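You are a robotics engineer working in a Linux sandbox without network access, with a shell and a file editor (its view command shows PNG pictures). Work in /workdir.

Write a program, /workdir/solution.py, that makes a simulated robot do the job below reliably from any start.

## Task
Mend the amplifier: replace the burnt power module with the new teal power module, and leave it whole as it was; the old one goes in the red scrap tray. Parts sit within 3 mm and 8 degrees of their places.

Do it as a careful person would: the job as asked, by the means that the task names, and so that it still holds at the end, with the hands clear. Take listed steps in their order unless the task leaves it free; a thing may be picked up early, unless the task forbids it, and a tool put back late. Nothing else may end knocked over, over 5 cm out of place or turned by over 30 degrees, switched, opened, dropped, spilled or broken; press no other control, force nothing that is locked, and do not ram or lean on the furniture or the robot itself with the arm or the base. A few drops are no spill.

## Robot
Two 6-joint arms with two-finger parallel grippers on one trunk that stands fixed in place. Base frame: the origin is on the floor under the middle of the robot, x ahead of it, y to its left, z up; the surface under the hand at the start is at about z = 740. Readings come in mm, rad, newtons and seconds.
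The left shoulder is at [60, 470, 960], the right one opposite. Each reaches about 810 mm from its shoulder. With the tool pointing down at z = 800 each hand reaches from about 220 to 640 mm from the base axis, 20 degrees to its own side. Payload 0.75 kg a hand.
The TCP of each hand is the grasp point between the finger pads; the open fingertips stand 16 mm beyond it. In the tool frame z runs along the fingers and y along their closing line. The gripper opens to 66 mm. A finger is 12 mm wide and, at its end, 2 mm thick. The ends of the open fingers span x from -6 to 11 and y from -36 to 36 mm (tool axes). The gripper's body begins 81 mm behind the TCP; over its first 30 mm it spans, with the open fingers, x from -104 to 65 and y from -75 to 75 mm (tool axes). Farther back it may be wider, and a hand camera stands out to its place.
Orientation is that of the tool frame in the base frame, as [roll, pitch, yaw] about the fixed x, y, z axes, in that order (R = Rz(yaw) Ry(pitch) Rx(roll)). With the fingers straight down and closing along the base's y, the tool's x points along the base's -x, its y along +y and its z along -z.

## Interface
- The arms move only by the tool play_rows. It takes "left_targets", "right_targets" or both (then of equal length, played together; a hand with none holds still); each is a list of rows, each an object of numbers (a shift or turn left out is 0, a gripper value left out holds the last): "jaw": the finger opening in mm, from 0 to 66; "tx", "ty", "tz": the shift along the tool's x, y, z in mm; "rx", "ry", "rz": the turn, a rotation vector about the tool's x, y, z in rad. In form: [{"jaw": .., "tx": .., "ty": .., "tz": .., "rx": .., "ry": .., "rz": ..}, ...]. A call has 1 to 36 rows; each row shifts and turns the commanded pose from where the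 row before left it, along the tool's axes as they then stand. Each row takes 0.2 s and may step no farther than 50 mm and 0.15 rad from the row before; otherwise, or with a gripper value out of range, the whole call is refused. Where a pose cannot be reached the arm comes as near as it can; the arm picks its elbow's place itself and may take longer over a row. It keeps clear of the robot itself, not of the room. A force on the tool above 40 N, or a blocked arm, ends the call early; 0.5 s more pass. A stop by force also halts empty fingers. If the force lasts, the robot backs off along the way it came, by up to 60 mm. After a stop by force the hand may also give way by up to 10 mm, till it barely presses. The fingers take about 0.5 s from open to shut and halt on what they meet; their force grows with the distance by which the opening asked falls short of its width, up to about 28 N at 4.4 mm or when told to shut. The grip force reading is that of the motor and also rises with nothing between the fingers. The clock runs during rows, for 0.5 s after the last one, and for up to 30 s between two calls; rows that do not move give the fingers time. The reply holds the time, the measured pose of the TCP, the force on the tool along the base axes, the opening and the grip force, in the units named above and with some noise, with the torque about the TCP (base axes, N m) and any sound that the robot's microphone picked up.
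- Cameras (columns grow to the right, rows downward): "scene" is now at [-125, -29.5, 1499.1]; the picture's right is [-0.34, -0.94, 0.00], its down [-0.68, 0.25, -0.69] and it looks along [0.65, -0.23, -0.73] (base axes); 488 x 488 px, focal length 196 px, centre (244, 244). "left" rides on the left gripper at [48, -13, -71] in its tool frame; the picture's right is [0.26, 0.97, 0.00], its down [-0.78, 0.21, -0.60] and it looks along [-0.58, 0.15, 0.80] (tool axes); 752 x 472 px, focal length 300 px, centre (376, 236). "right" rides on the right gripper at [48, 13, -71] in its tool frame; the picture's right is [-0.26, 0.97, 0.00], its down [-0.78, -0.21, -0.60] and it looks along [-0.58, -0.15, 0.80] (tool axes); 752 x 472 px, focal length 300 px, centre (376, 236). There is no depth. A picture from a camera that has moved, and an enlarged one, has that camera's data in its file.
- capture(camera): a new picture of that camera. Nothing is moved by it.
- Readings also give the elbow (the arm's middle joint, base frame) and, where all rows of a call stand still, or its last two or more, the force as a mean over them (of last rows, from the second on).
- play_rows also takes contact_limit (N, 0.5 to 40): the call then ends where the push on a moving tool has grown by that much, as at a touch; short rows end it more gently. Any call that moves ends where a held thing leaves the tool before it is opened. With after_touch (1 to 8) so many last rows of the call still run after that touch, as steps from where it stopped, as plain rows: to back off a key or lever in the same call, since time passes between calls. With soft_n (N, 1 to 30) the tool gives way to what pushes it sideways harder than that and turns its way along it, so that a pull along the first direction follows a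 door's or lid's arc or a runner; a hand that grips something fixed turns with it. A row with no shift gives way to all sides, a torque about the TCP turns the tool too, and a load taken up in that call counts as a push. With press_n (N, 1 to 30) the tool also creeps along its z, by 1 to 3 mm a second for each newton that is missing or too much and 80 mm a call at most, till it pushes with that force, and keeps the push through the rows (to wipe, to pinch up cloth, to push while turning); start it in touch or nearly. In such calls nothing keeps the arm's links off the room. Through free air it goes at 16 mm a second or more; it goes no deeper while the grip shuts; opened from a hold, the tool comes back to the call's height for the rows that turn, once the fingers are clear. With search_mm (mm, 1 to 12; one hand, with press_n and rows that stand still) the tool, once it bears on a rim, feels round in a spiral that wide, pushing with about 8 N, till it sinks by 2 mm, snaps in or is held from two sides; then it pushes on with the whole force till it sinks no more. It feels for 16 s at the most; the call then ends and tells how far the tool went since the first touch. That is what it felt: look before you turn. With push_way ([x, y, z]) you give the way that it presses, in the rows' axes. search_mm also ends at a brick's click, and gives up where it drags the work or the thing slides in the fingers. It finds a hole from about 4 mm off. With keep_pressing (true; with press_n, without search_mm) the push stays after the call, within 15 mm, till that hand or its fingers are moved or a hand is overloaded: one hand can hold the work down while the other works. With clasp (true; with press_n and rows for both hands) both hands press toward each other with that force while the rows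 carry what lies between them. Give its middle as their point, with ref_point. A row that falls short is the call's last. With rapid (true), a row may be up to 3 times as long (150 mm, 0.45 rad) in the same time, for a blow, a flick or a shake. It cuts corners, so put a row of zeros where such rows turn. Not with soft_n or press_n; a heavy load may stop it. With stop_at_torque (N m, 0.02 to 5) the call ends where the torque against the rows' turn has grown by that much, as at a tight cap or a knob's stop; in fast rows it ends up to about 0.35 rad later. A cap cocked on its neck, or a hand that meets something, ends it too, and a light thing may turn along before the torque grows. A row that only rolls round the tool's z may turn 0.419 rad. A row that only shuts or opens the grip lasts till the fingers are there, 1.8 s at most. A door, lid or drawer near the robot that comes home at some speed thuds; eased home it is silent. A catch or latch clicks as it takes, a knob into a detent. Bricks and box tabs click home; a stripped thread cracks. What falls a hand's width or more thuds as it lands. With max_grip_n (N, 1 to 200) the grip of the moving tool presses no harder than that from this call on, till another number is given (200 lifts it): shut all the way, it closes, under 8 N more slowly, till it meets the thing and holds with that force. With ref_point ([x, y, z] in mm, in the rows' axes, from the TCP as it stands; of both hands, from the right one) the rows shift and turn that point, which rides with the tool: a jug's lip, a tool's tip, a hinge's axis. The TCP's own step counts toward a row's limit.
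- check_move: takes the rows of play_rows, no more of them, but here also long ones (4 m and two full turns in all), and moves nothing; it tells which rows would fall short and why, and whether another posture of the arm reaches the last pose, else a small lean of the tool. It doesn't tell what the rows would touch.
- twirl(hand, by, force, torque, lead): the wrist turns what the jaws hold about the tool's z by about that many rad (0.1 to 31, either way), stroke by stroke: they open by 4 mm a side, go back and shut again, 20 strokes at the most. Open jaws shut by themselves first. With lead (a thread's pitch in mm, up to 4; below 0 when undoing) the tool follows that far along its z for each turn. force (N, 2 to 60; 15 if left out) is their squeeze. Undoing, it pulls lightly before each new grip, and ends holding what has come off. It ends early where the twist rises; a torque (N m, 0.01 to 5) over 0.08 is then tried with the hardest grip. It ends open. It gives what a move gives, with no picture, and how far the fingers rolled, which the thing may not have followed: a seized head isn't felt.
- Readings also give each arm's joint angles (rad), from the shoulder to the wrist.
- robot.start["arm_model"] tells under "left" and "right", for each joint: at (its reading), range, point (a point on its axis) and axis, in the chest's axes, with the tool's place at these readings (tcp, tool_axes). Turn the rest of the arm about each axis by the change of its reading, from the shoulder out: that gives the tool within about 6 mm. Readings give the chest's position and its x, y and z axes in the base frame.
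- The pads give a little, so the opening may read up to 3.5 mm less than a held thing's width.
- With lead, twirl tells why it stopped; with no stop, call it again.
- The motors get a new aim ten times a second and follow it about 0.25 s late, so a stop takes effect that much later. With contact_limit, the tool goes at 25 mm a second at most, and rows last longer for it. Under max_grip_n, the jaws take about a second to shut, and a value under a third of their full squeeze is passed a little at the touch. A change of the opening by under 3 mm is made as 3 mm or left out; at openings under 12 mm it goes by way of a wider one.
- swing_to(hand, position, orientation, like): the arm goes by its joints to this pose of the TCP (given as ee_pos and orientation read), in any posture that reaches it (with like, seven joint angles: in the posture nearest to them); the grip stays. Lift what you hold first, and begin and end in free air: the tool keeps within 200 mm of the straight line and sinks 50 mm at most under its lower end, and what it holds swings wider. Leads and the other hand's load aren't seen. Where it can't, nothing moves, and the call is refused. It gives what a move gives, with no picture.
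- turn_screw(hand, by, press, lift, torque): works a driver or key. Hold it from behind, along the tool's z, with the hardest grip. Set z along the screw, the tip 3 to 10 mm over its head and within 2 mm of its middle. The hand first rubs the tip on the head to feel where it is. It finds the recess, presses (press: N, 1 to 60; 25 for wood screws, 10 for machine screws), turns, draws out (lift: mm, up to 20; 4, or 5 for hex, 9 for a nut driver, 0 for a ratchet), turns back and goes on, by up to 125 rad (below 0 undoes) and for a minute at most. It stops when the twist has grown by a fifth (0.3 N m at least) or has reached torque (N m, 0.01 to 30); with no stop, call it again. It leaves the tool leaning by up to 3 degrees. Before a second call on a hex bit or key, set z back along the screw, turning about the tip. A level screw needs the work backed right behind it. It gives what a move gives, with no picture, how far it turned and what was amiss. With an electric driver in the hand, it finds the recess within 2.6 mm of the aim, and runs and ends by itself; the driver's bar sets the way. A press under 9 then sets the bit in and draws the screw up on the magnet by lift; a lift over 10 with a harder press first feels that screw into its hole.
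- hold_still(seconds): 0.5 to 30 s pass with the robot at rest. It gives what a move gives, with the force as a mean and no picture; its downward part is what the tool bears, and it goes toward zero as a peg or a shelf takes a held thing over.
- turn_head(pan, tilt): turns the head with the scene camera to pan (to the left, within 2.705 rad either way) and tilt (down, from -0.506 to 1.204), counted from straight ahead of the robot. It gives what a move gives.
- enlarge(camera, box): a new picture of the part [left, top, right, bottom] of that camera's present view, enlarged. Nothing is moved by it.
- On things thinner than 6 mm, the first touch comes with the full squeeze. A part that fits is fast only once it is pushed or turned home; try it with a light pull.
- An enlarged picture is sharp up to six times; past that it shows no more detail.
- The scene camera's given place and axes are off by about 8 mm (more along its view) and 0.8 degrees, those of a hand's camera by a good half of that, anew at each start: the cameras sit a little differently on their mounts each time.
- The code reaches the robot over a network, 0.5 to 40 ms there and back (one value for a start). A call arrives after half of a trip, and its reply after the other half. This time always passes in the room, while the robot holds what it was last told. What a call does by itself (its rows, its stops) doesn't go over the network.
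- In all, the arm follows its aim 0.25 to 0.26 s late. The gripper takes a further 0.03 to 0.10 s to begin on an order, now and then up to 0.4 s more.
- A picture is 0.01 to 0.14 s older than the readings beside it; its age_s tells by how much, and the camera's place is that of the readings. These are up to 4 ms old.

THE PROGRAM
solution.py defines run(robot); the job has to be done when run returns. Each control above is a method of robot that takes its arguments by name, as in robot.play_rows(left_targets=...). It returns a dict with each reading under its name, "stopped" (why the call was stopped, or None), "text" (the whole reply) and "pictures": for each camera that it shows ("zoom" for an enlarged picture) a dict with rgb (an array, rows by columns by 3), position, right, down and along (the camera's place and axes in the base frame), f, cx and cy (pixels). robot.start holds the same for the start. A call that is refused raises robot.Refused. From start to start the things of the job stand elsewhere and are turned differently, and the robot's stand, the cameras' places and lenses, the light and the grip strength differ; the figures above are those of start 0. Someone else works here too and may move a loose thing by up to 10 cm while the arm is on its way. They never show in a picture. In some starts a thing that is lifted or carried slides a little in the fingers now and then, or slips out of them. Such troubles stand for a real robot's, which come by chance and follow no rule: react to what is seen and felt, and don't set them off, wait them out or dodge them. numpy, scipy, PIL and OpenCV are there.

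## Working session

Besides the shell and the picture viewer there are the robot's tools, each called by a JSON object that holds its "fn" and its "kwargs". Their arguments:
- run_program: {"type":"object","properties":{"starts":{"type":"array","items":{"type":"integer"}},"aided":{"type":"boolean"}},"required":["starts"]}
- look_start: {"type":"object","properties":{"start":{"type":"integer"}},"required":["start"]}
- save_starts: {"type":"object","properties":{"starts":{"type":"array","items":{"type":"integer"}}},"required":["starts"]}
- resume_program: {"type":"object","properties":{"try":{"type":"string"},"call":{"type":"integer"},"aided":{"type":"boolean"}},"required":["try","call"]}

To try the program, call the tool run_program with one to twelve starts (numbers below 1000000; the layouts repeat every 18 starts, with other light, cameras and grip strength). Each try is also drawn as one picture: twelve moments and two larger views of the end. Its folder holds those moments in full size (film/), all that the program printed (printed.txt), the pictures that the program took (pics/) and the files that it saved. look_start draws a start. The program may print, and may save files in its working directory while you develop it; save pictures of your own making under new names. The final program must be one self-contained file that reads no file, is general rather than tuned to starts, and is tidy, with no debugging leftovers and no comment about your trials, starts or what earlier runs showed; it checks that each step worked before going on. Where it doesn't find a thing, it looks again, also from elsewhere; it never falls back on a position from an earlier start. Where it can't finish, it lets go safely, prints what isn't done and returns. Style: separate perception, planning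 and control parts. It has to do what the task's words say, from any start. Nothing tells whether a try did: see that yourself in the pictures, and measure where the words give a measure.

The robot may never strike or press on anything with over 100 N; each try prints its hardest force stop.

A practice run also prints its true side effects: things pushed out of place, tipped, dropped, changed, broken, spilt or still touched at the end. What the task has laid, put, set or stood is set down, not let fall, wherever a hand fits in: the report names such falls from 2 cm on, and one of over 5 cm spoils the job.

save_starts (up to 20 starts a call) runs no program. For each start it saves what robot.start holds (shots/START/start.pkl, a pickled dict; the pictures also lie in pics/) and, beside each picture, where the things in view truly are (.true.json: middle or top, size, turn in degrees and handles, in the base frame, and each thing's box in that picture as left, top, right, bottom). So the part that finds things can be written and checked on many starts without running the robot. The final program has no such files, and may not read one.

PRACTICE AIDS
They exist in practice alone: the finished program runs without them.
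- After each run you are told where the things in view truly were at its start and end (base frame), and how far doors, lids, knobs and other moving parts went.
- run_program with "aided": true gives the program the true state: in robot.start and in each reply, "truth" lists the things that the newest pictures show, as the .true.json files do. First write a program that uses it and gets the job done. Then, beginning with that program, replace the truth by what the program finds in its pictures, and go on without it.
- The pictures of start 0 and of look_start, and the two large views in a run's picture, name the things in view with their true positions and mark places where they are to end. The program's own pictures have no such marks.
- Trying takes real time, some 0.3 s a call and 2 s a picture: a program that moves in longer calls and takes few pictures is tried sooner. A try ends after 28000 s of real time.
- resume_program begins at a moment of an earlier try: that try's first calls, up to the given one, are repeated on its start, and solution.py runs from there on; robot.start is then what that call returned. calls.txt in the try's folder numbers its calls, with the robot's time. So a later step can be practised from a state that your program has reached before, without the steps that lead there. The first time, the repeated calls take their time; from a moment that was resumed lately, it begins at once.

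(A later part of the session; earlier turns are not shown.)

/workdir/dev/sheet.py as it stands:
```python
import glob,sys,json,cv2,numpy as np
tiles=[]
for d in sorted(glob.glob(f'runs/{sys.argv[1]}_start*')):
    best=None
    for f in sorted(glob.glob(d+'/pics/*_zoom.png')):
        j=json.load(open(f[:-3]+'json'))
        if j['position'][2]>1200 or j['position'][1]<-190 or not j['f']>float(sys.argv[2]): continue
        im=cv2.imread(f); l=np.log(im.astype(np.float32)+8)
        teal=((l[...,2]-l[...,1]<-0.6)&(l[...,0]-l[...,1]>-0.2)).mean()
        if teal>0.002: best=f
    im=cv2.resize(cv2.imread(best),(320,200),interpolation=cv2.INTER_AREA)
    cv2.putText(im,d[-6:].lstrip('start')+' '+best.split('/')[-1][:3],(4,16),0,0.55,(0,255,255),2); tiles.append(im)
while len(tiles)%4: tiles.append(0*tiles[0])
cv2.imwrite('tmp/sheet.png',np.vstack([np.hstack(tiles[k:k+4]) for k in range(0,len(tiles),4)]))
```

View /workdir/tmp/sheet.png

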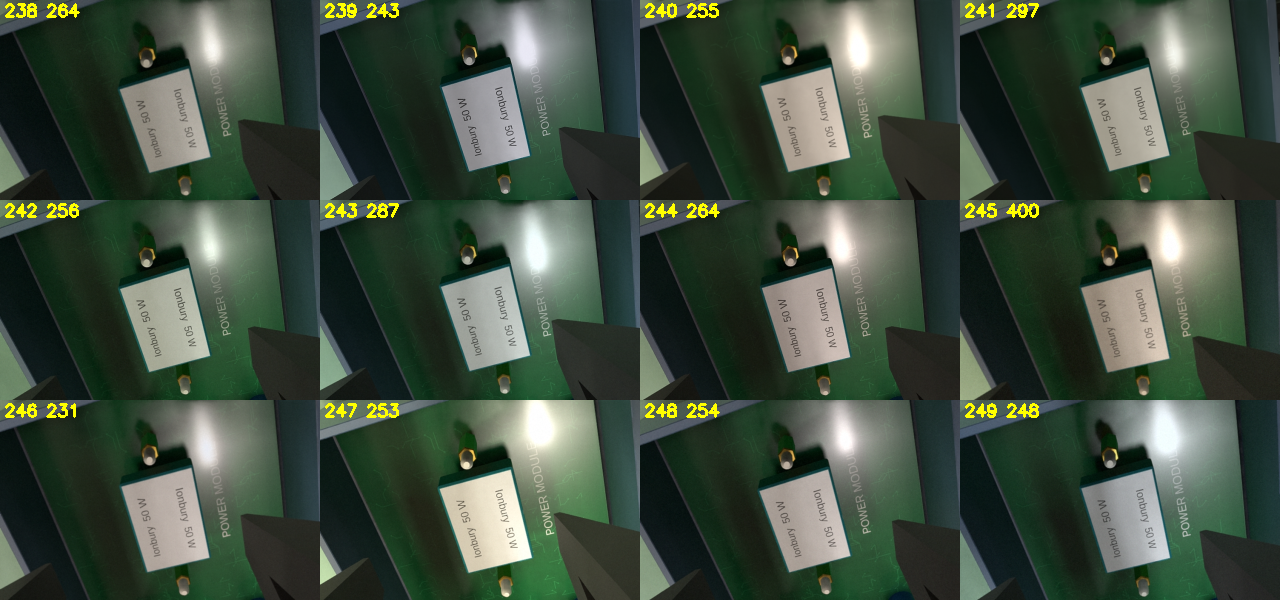

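{"fn": "run_program", "kwargs": {"starts": [900016,900017,900018,900019,900020,900021,450004,450007,450009,450011,450013,450015]}}

```text
start 900016: the program ran to its end; ended at 326 s after 302 calls; force stops 0; side effects: none; picture: runs/063_start900016/film.png
truly, at the start (base frame, mm): teal power module middle [456.0, -140.0, 750.0], turned -131.0 degrees; amplifier lid middle [355.0, -30.0, 810.0], turned -90.0 degrees; red scrap tray top [425.0, -300.0, 744.0], turned -90.0 degrees; amplifier middle [349.0, -30.0, 770.0], turned -90.0 degrees; red scrap tray middle [425.0, -300.0, 753.0], turned -90.0 degrees; module carrier middle [285.0, -245.0, 746.0], turned -90.0 degrees; leaflet middle [665.0, -119.0, 873.0], turned -102.0 degrees
truly, at the end (base frame, mm): teal power module middle [355.0, -59.0, 762.0], turned 90.0 degrees; heat sink middle [355.0, -59.0, 782.0], turned -90.0 degrees; amplifier lid middle [355.0, -31.0, 810.0], turned -90.0 degrees; burnt power module middle [429.0, -296.0, 754.0], turned 90.0 degrees; red scrap tray top [425.0, -300.0, 744.0], turned -90.0 degrees; red scrap tray middle [425.0, -300.0, 753.0], turned -90.0 degrees; module carrier middle [285.0, -245.0, 746.0], turned -90.0 degrees; amplifier middle [349.0, -31.0, 770.0], turned -90.0 degrees
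The amplifier is mended.

start 900017: the program ran to its end; ended at 609 s after 478 calls; force stops 0; side effects: none; picture: runs/063_start900017/film.png
truly, at the start (base frame, mm): teal power module middle [328.0, -133.0, 750.0], turned 131.0 degrees; amplifier lid middle [455.0, -30.0, 810.0], turned -90.0 degrees; red scrap tray top [494.0, -211.0, 744.0], turned 170.0 degrees; amplifier middle [449.0, -30.0, 770.0], turned -90.0 degrees; module carrier middle [385.0, -245.0, 746.0], turned -90.0 degrees; red scrap tray middle [494.0, -211.0, 753.0], turned 170.0 degrees; leaflet middle [737.0, 65.0, 873.0], turned -71.0 degrees
truly, at the end (base frame, mm): heat sink middle [453.0, -61.0, 782.0], turned -90.0 degrees; amplifier lid middle [453.0, -33.0, 810.0], turned -90.0 degrees; burnt power module middle [495.0, -206.0, 760.0], turned -9.0 degrees; red scrap tray top [494.0, -211.0, 744.0], turned 170.0 degrees; module carrier middle [385.0, -245.0, 746.0], turned -90.0 degrees; red scrap tray middle [494.0, -211.0, 753.0], turned 170.0 degrees; amplifier middle [447.0, -32.0, 770.0], turned -90.0 degrees
put the burnt module in the scrap tray: stopped in row 2 (right hand): the held thing left the tool; the commanded pose is now the measured one
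put the burnt module in the scrap tray: stopped in row 1 (right hand): the held thing left the tool; the commanded pose is now the measured one
put the burnt module in the scrap tray: the burnt module is no longer seen where it was
put the burnt module in the scrap tray: the burnt module is no longer seen where it was
put the burnt module in the scrap tray: the burnt module is no longer seen where it was
put the burnt module in the scrap tray: the burnt module is no longer seen where it was
put the burnt module in the scrap tray: the scrap tray is no longer seen where it was
refit the heat sink: the heat sink is no longer seen where it was
The amplifier is mended.

start 900018: the program ran to its end; ended at 311 s after 284 calls; force stops 0; side effects: none; picture: runs/063_start900018/film.png
truly, at the start (base frame, mm): teal power module middle [320.0, -119.0, 750.0], turned 3.0 degrees; amplifier lid middle [455.0, -30.0, 810.0], turned -90.0 degrees; red scrap tray top [525.0, -300.0, 744.0], turned -90.0 degrees; red scrap tray middle [525.0, -300.0, 753.0], turned -90.0 degrees; module carrier middle [385.0, -245.0, 746.0], turned -90.0 degrees; amplifier middle [449.0, -30.0, 770.0], turned -90.0 degrees
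truly, at the end (base frame, mm): teal power module middle [456.0, -58.0, 762.0], turned 91.0 degrees; heat sink middle [456.0, -58.0, 782.0], turned -90.0 degrees; amplifier lid middle [456.0, -30.0, 810.0], turned -90.0 degrees; burnt power module middle [525.0, -297.0, 754.0], turned 91.0 degrees; red scrap tray top [525.0, -300.0, 744.0], turned -90.0 degrees; module carrier middle [385.0, -245.0, 746.0], turned -90.0 degrees; red scrap tray middle [525.0, -300.0, 753.0], turned -90.0 degrees; amplifier middle [450.0, -30.0, 770.0], turned -90.0 degrees
The amplifier is mended.

start 900019: the program ran to its end; ended at 348 s after 320 calls; force stops 0; side effects: none; picture: runs/063_start900019/film.png
truly, at the start (base frame, mm): teal power module middle [530.0, -176.0, 750.0], turned 20.0 degrees; amplifier lid middle [455.0, -30.0, 810.0], turned -90.0 degrees; red scrap tray top [525.0, -300.0, 744.0], turned -90.0 degrees; module carrier middle [385.0, -245.0, 746.0], turned -90.0 degrees; amplifier middle [449.0, -30.0, 770.0], turned -90.0 degrees; red scrap tray middle [525.0, -300.0, 753.0], turned -90.0 degrees
truly, at the end (base frame, mm): heat sink middle [457.0, -60.0, 782.0], turned -89.0 degrees; amplifier lid middle [457.0, -32.0, 810.0], turned -89.0 degrees; burnt power module middle [529.0, -294.0, 754.0], turned 90.0 degrees; red scrap tray top [525.0, -300.0, 744.0], turned -90.0 degrees; module carrier middle [385.0, -245.0, 746.0], turned -90.0 degrees; red scrap tray middle [525.0, -300.0, 753.0], turned -90.0 degrees; amplifier middle [451.0, -32.0, 770.0], turned -89.0 degrees
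The amplifier is mended.

start 900020: the program ran to its end; ended at 301 s after 284 calls; force stops 0; side effects: none; picture: runs/063_start900020/film.png
truly, at the start (base frame, mm): teal power module middle [420.0, -188.0, 750.0], turned -107.0 degrees; amplifier lid middle [405.0, -30.0, 810.0], turned -90.0 degrees; red scrap tray top [475.0, -300.0, 744.0], turned -90.0 degrees; amplifier middle [399.0, -30.0, 770.0], turned -90.0 degrees; module carrier middle [335.0, -245.0, 746.0], turned -90.0 degrees; leaflet middle [655.0, -100.0, 873.0], turned -91.0 degrees; red scrap tray middle [475.0, -300.0, 753.0], turned -90.0 degrees
truly, at the end (base frame, mm): heat sink middle [407.0, -57.0, 782.0], turned -89.0 degrees; amplifier lid middle [407.0, -29.0, 810.0], turned -89.0 degrees; burnt power module middle [476.0, -296.0, 754.0], turned 90.0 degrees; red scrap tray top [475.0, -300.0, 744.0], turned -90.0 degrees; module carrier middle [335.0, -245.0, 746.0], turned -90.0 degrees; red scrap tray middle [475.0, -300.0, 753.0], turned -90.0 degrees; amplifier middle [401.0, -30.0, 770.0], turned -89.0 degrees
The amplifier is mended.

start 900021: the program ran to its end; ended at 368 s after 333 calls; force stops 0; side effects: none; picture: runs/063_start900021/film.png
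truly, at the start (base frame, mm): teal power module middle [419.0, -162.0, 750.0], turned -146.0 degrees; amplifier lid middle [455.0, -30.0, 810.0], turned -90.0 degrees; red scrap tray top [525.0, -300.0, 744.0], turned -90.0 degrees; amplifier middle [449.0, -30.0, 770.0], turned -90.0 degrees; module carrier middle [385.0, -245.0, 746.0], turned -90.0 degrees; red scrap tray middle [525.0, -300.0, 753.0], turned -90.0 degrees; leaflet middle [750.0, -113.0, 873.0], turned -75.0 degrees
truly, at the end (base frame, mm): heat sink middle [454.0, -59.0, 782.0], turned -90.0 degrees; amplifier lid middle [454.0, -31.0, 810.0], turned -90.0 degrees; burnt power module middle [534.0, -298.0, 754.0], turned 90.0 degrees; red scrap tray top [527.0, -299.0, 744.0], turned -90.0 degrees; module carrier middle [385.0, -245.0, 746.0], turned -90.0 degrees; red scrap tray middle [527.0, -299.0, 753.0], turned -90.0 degrees; amplifier middle [448.0, -31.0, 770.0], turned -90.0 degrees
refit the heat sink: the heat sink is no longer seen where it was
The amplifier is mended.

start 450004: the program ran to its end; ended at 317 s after 300 calls; force stops 0; side effects: none; picture: runs/063_start450004/film.png
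truly, at the start (base frame, mm): teal power module middle [288.0, -157.0, 750.0], turned 135.0 degrees; amplifier lid middle [405.0, -30.0, 810.0], turned -90.0 degrees; red scrap tray top [475.0, -300.0, 744.0], turned -90.0 degrees; amplifier middle [399.0, -30.0, 770.0], turned -90.0 degrees; red scrap tray middle [475.0, -300.0, 753.0], turned -90.0 degrees; module carrier middle [335.0, -245.0, 746.0], turned -90.0 degrees; leaflet middle [685.0, -87.0, 873.0], turned -94.0 degrees
truly, at the end (base frame, mm): teal power module middle [406.0, -58.0, 762.0], turned -90.0 degrees; heat sink middle [406.0, -58.0, 782.0], turned -90.0 degrees; amplifier lid middle [406.0, -30.0, 810.0], turned -90.0 degrees; burnt power module middle [476.0, -295.0, 754.0], turned 90.0 degrees; red scrap tray top [475.0, -300.0, 744.0], turned -90.0 degrees; module carrier middle [335.0, -245.0, 746.0], turned -90.0 degrees; red scrap tray middle [475.0, -300.0, 753.0], turned -90.0 degrees; amplifier middle [400.0, -30.0, 770.0], turned -90.0 degrees
The amplifier is mended.

start 450007: the program ran to its end; ended at 426 s after 385 calls; force stops 0; side effects: none; picture: runs/063_start450007/film.png
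truly, at the start (base frame, mm): teal power module middle [340.0, -178.0, 750.0], turned 98.0 degrees; amplifier lid middle [405.0, -30.0, 810.0], turned -90.0 degrees; red scrap tray top [475.0, -300.0, 744.0], turned -90.0 degrees; amplifier middle [399.0, -30.0, 770.0], turned -90.0 degrees; module carrier middle [290.0, -208.0, 746.0], turned -101.0 degrees; leaflet middle [646.0, -5.0, 873.0], turned -87.0 degrees; red scrap tray middle [475.0, -300.0, 753.0], turned -90.0 degrees
truly, at the end (base frame, mm): teal power module middle [406.0, -57.0, 762.0], turned 91.0 degrees; heat sink middle [406.0, -58.0, 782.0], turned -89.0 degrees; amplifier lid middle [406.0, -30.0, 810.0], turned -89.0 degrees; burnt power module middle [479.0, -295.0, 754.0], turned 90.0 degrees; red scrap tray top [475.0, -300.0, 744.0], turned -90.0 degrees; red scrap tray middle [475.0, -300.0, 753.0], turned -90.0 degrees; module carrier middle [290.0, -208.0, 746.0], turned -101.0 degrees; amplifier middle [400.0, -30.0, 770.0], turned -89.0 degrees
refit the heat sink: the heat sink is no longer seen where it was
The amplifier is mended.

start 450009: the program ran to its end; ended at 369 s after 346 calls; force stops 0; side effects: none; picture: runs/063_start450009/film.png
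truly, at the start (base frame, mm): teal power module middle [314.0, -347.0, 750.0], turned 61.0 degrees; amplifier lid middle [355.0, -30.0, 810.0], turned -90.0 degrees; red scrap tray top [425.0, -300.0, 744.0], turned -90.0 degrees; amplifier middle [349.0, -30.0, 770.0], turned -90.0 degrees; module carrier middle [285.0, -245.0, 746.0], turned -90.0 degrees; red scrap tray middle [425.0, -300.0, 753.0], turned -90.0 degrees; leaflet middle [611.0, 26.0, 873.0], turned -106.0 degrees
truly, at the end (base frame, mm): teal power module middle [357.0, -57.0, 762.0], turned 91.0 degrees; heat sink middle [357.0, -57.0, 782.0], turned -89.0 degrees; amplifier lid middle [356.0, -29.0, 810.0], turned -89.0 degrees; burnt power module middle [425.0, -297.0, 754.0], turned 90.0 degrees; red scrap tray top [425.0, -300.0, 744.0], turned -90.0 degrees; red scrap tray middle [425.0, -300.0, 753.0], turned -90.0 degrees; module carrier middle [285.0, -245.0, 746.0], turned -90.0 degrees; amplifier middle [350.0, -29.0, 770.0], turned -89.0 degrees
refit the heat sink: the heat sink is no longer seen where it was
The amplifier is mended.

start 450011: the program ran to its end; ended at 324 s after 307 calls; force stops 0; side effects: none; picture: runs/063_start450011/film.png
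truly, at the start (base frame, mm): teal power module middle [281.0, -169.0, 750.0], turned 140.0 degrees; amplifier lid middle [355.0, -30.0, 810.0], turned -90.0 degrees; red scrap tray top [425.0, -300.0, 744.0], turned -90.0 degrees; amplifier middle [349.0, -30.0, 770.0], turned -90.0 degrees; red scrap tray middle [425.0, -300.0, 753.0], turned -90.0 degrees; module carrier middle [285.0, -245.0, 746.0], turned -90.0 degrees; leaflet middle [674.0, -9.0, 873.0], turned -93.0 degrees
truly, at the end (base frame, mm): teal power module middle [357.0, -57.0, 762.0], turned 91.0 degrees; heat sink middle [357.0, -57.0, 782.0], turned -89.0 degrees; amplifier lid middle [356.0, -29.0, 810.0], turned -89.0 degrees; burnt power module middle [428.0, -295.0, 754.0], turned 90.0 degrees; red scrap tray top [425.0, -300.0, 744.0], turned -90.0 degrees; red scrap tray middle [425.0, -300.0, 753.0], turned -90.0 degrees; module carrier middle [285.0, -245.0, 746.0], turned -90.0 degrees; amplifier middle [350.0, -29.0, 770.0], turned -89.0 degrees
The amplifier is mended.

start 450013: the program ran to its end; ended at 375 s after 347 calls; force stops 0; side effects: none; picture: runs/063_start450013/film.png
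truly, at the start (base frame, mm): teal power module middle [397.0, -172.0, 752.0], turned 54.0 degrees; amplifier lid middle [455.0, -30.0, 810.0], turned -90.0 degrees; red scrap tray top [525.0, -300.0, 744.0], turned -90.0 degrees; module carrier middle [362.0, -219.0, 746.0], turned -88.0 degrees; amplifier middle [449.0, -30.0, 770.0], turned -90.0 degrees; red scrap tray middle [525.0, -300.0, 753.0], turned -90.0 degrees
truly, at the end (base frame, mm): teal power module middle [454.0, -59.0, 762.0], turned 90.0 degrees; heat sink middle [454.0, -59.0, 782.0], turned -90.0 degrees; amplifier lid middle [454.0, -31.0, 810.0], turned -90.0 degrees; burnt power module middle [528.0, -294.0, 754.0], turned 90.0 degrees; red scrap tray top [526.0, -300.0, 744.0], turned -90.0 degrees; module carrier middle [362.0, -219.0, 746.0], turned -88.0 degrees; red scrap tray middle [526.0, -300.0, 753.0], turned -90.0 degrees; amplifier middle [448.0, -31.0, 770.0], turned -90.0 degrees
The amplifier is mended.

start 450015: the program ran to its end; ended at 379 s after 371 calls; force stops 0; side effects: none; picture: runs/063_start450015/film.png
truly, at the start (base frame, mm): teal power module middle [414.0, -169.0, 750.0], turned 96.0 degrees; amplifier lid middle [455.0, -30.0, 810.0], turned -90.0 degrees; red scrap tray top [525.0, -300.0, 744.0], turned -90.0 degrees; module carrier middle [385.0, -245.0, 746.0], turned -90.0 degrees; red scrap tray middle [525.0, -300.0, 753.0], turned -90.0 degrees; amplifier middle [449.0, -30.0, 770.0], turned -90.0 degrees; leaflet middle [664.0, 14.0, 873.0], turned -82.0 degrees
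truly, at the end (base frame, mm): heat sink middle [458.0, -56.0, 782.0], turned -89.0 degrees; amplifier lid middle [458.0, -28.0, 810.0], turned -89.0 degrees; burnt power module middle [525.0, -296.0, 754.0], turned 90.0 degrees; red scrap tray top [525.0, -300.0, 744.0], turned -90.0 degrees; module carrier middle [385.0, -245.0, 746.0], turned -90.0 degrees; red scrap tray middle [525.0, -300.0, 753.0], turned -90.0 degrees; amplifier middle [452.0, -29.0, 770.0], turned -89.0 degrees
refit the lid: stopped in row 7 (right hand): the held thing left the tool; the commanded pose is now the measured one
The amplifier is mended.
```

```bash
cd /workdir; sed -i "s/d\[-6:\].lstrip('start')/d.split('start')[-1]/" dev/sheet.py; python3 dev/sheet.py 063 800; cmp solution.py runs/063_start900017/solution.py && echo same; grep -c "left the tool" runs/06[23]_*/printed.txt | grep -v ":0"; grep -h "no longer seen" runs/06[23]_*/printed.txt | sort | uniq -c
```

```text
same
runs/062_start243/printed.txt:1
runs/062_start244/printed.txt:1
runs/062_start245/printed.txt:1
runs/063_start450015/printed.txt:1
runs/063_start900017/printed.txt:2
      2 fit the new module: the new module is no longer seen where it was
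      4 put the burnt module in the scrap tray: the burnt module is no longer seen where it was
      1 put the burnt module in the scrap tray: the scrap tray is no longer seen where it was
      4 refit the heat sink: the heat sink is no longer seen where it was
```

View /workdir/tmp/sheet.png

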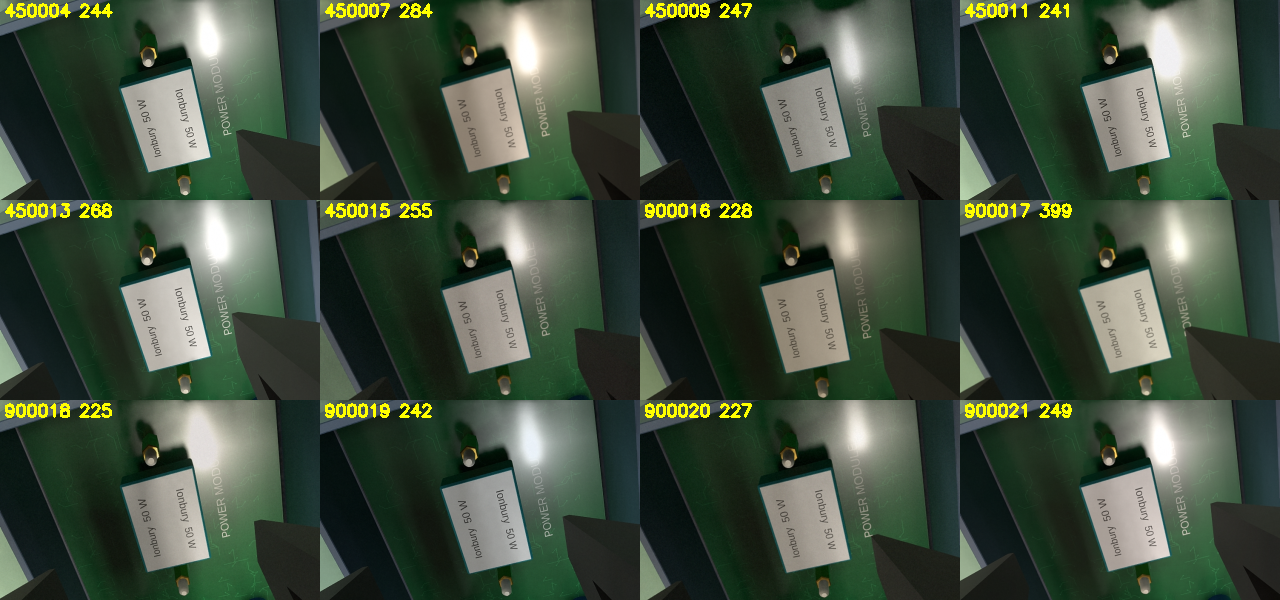

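View /workdir/runs/063_start900017/film.png

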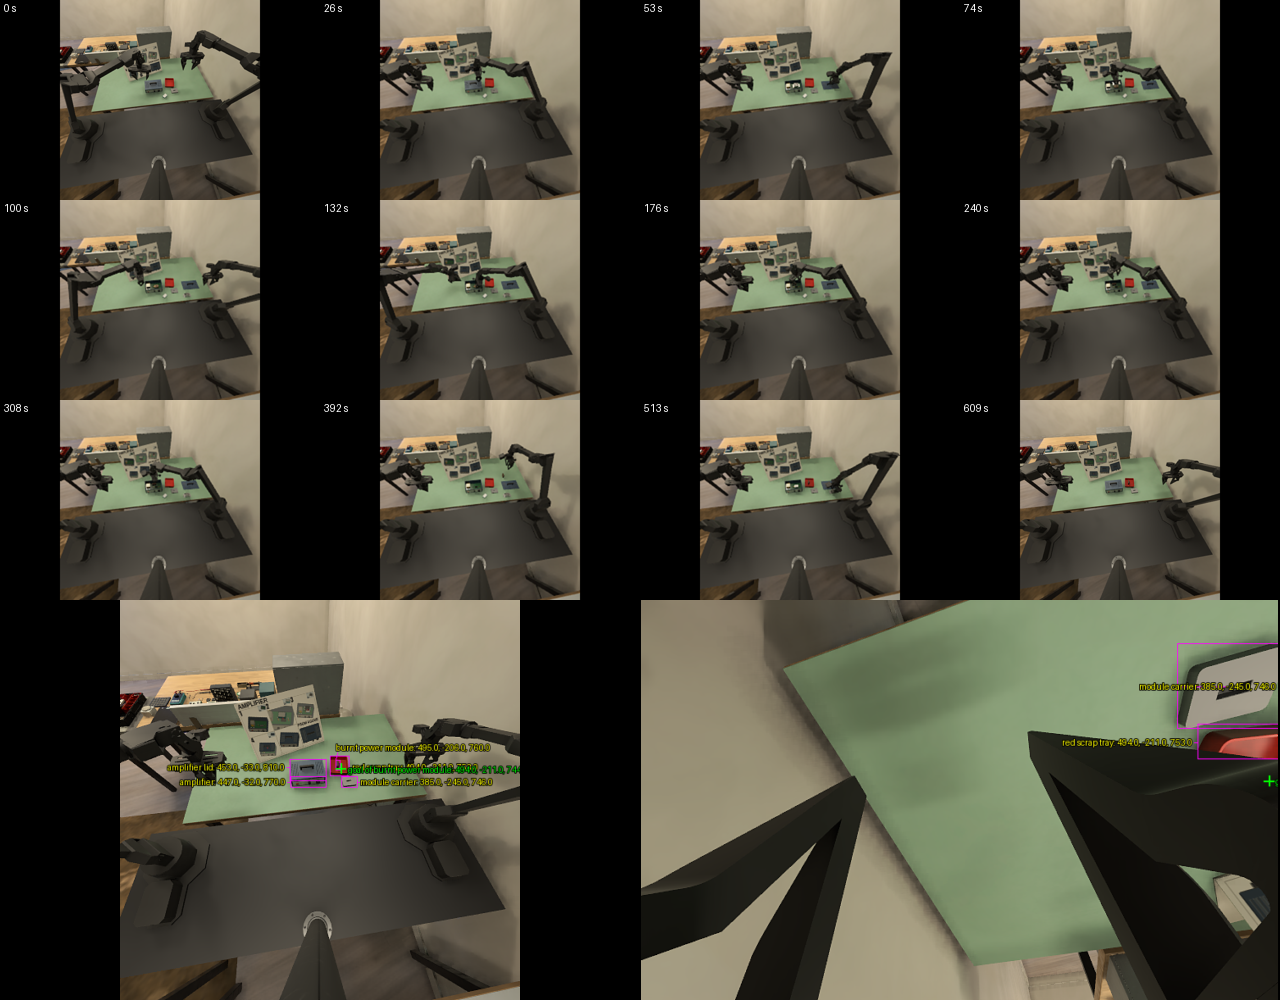

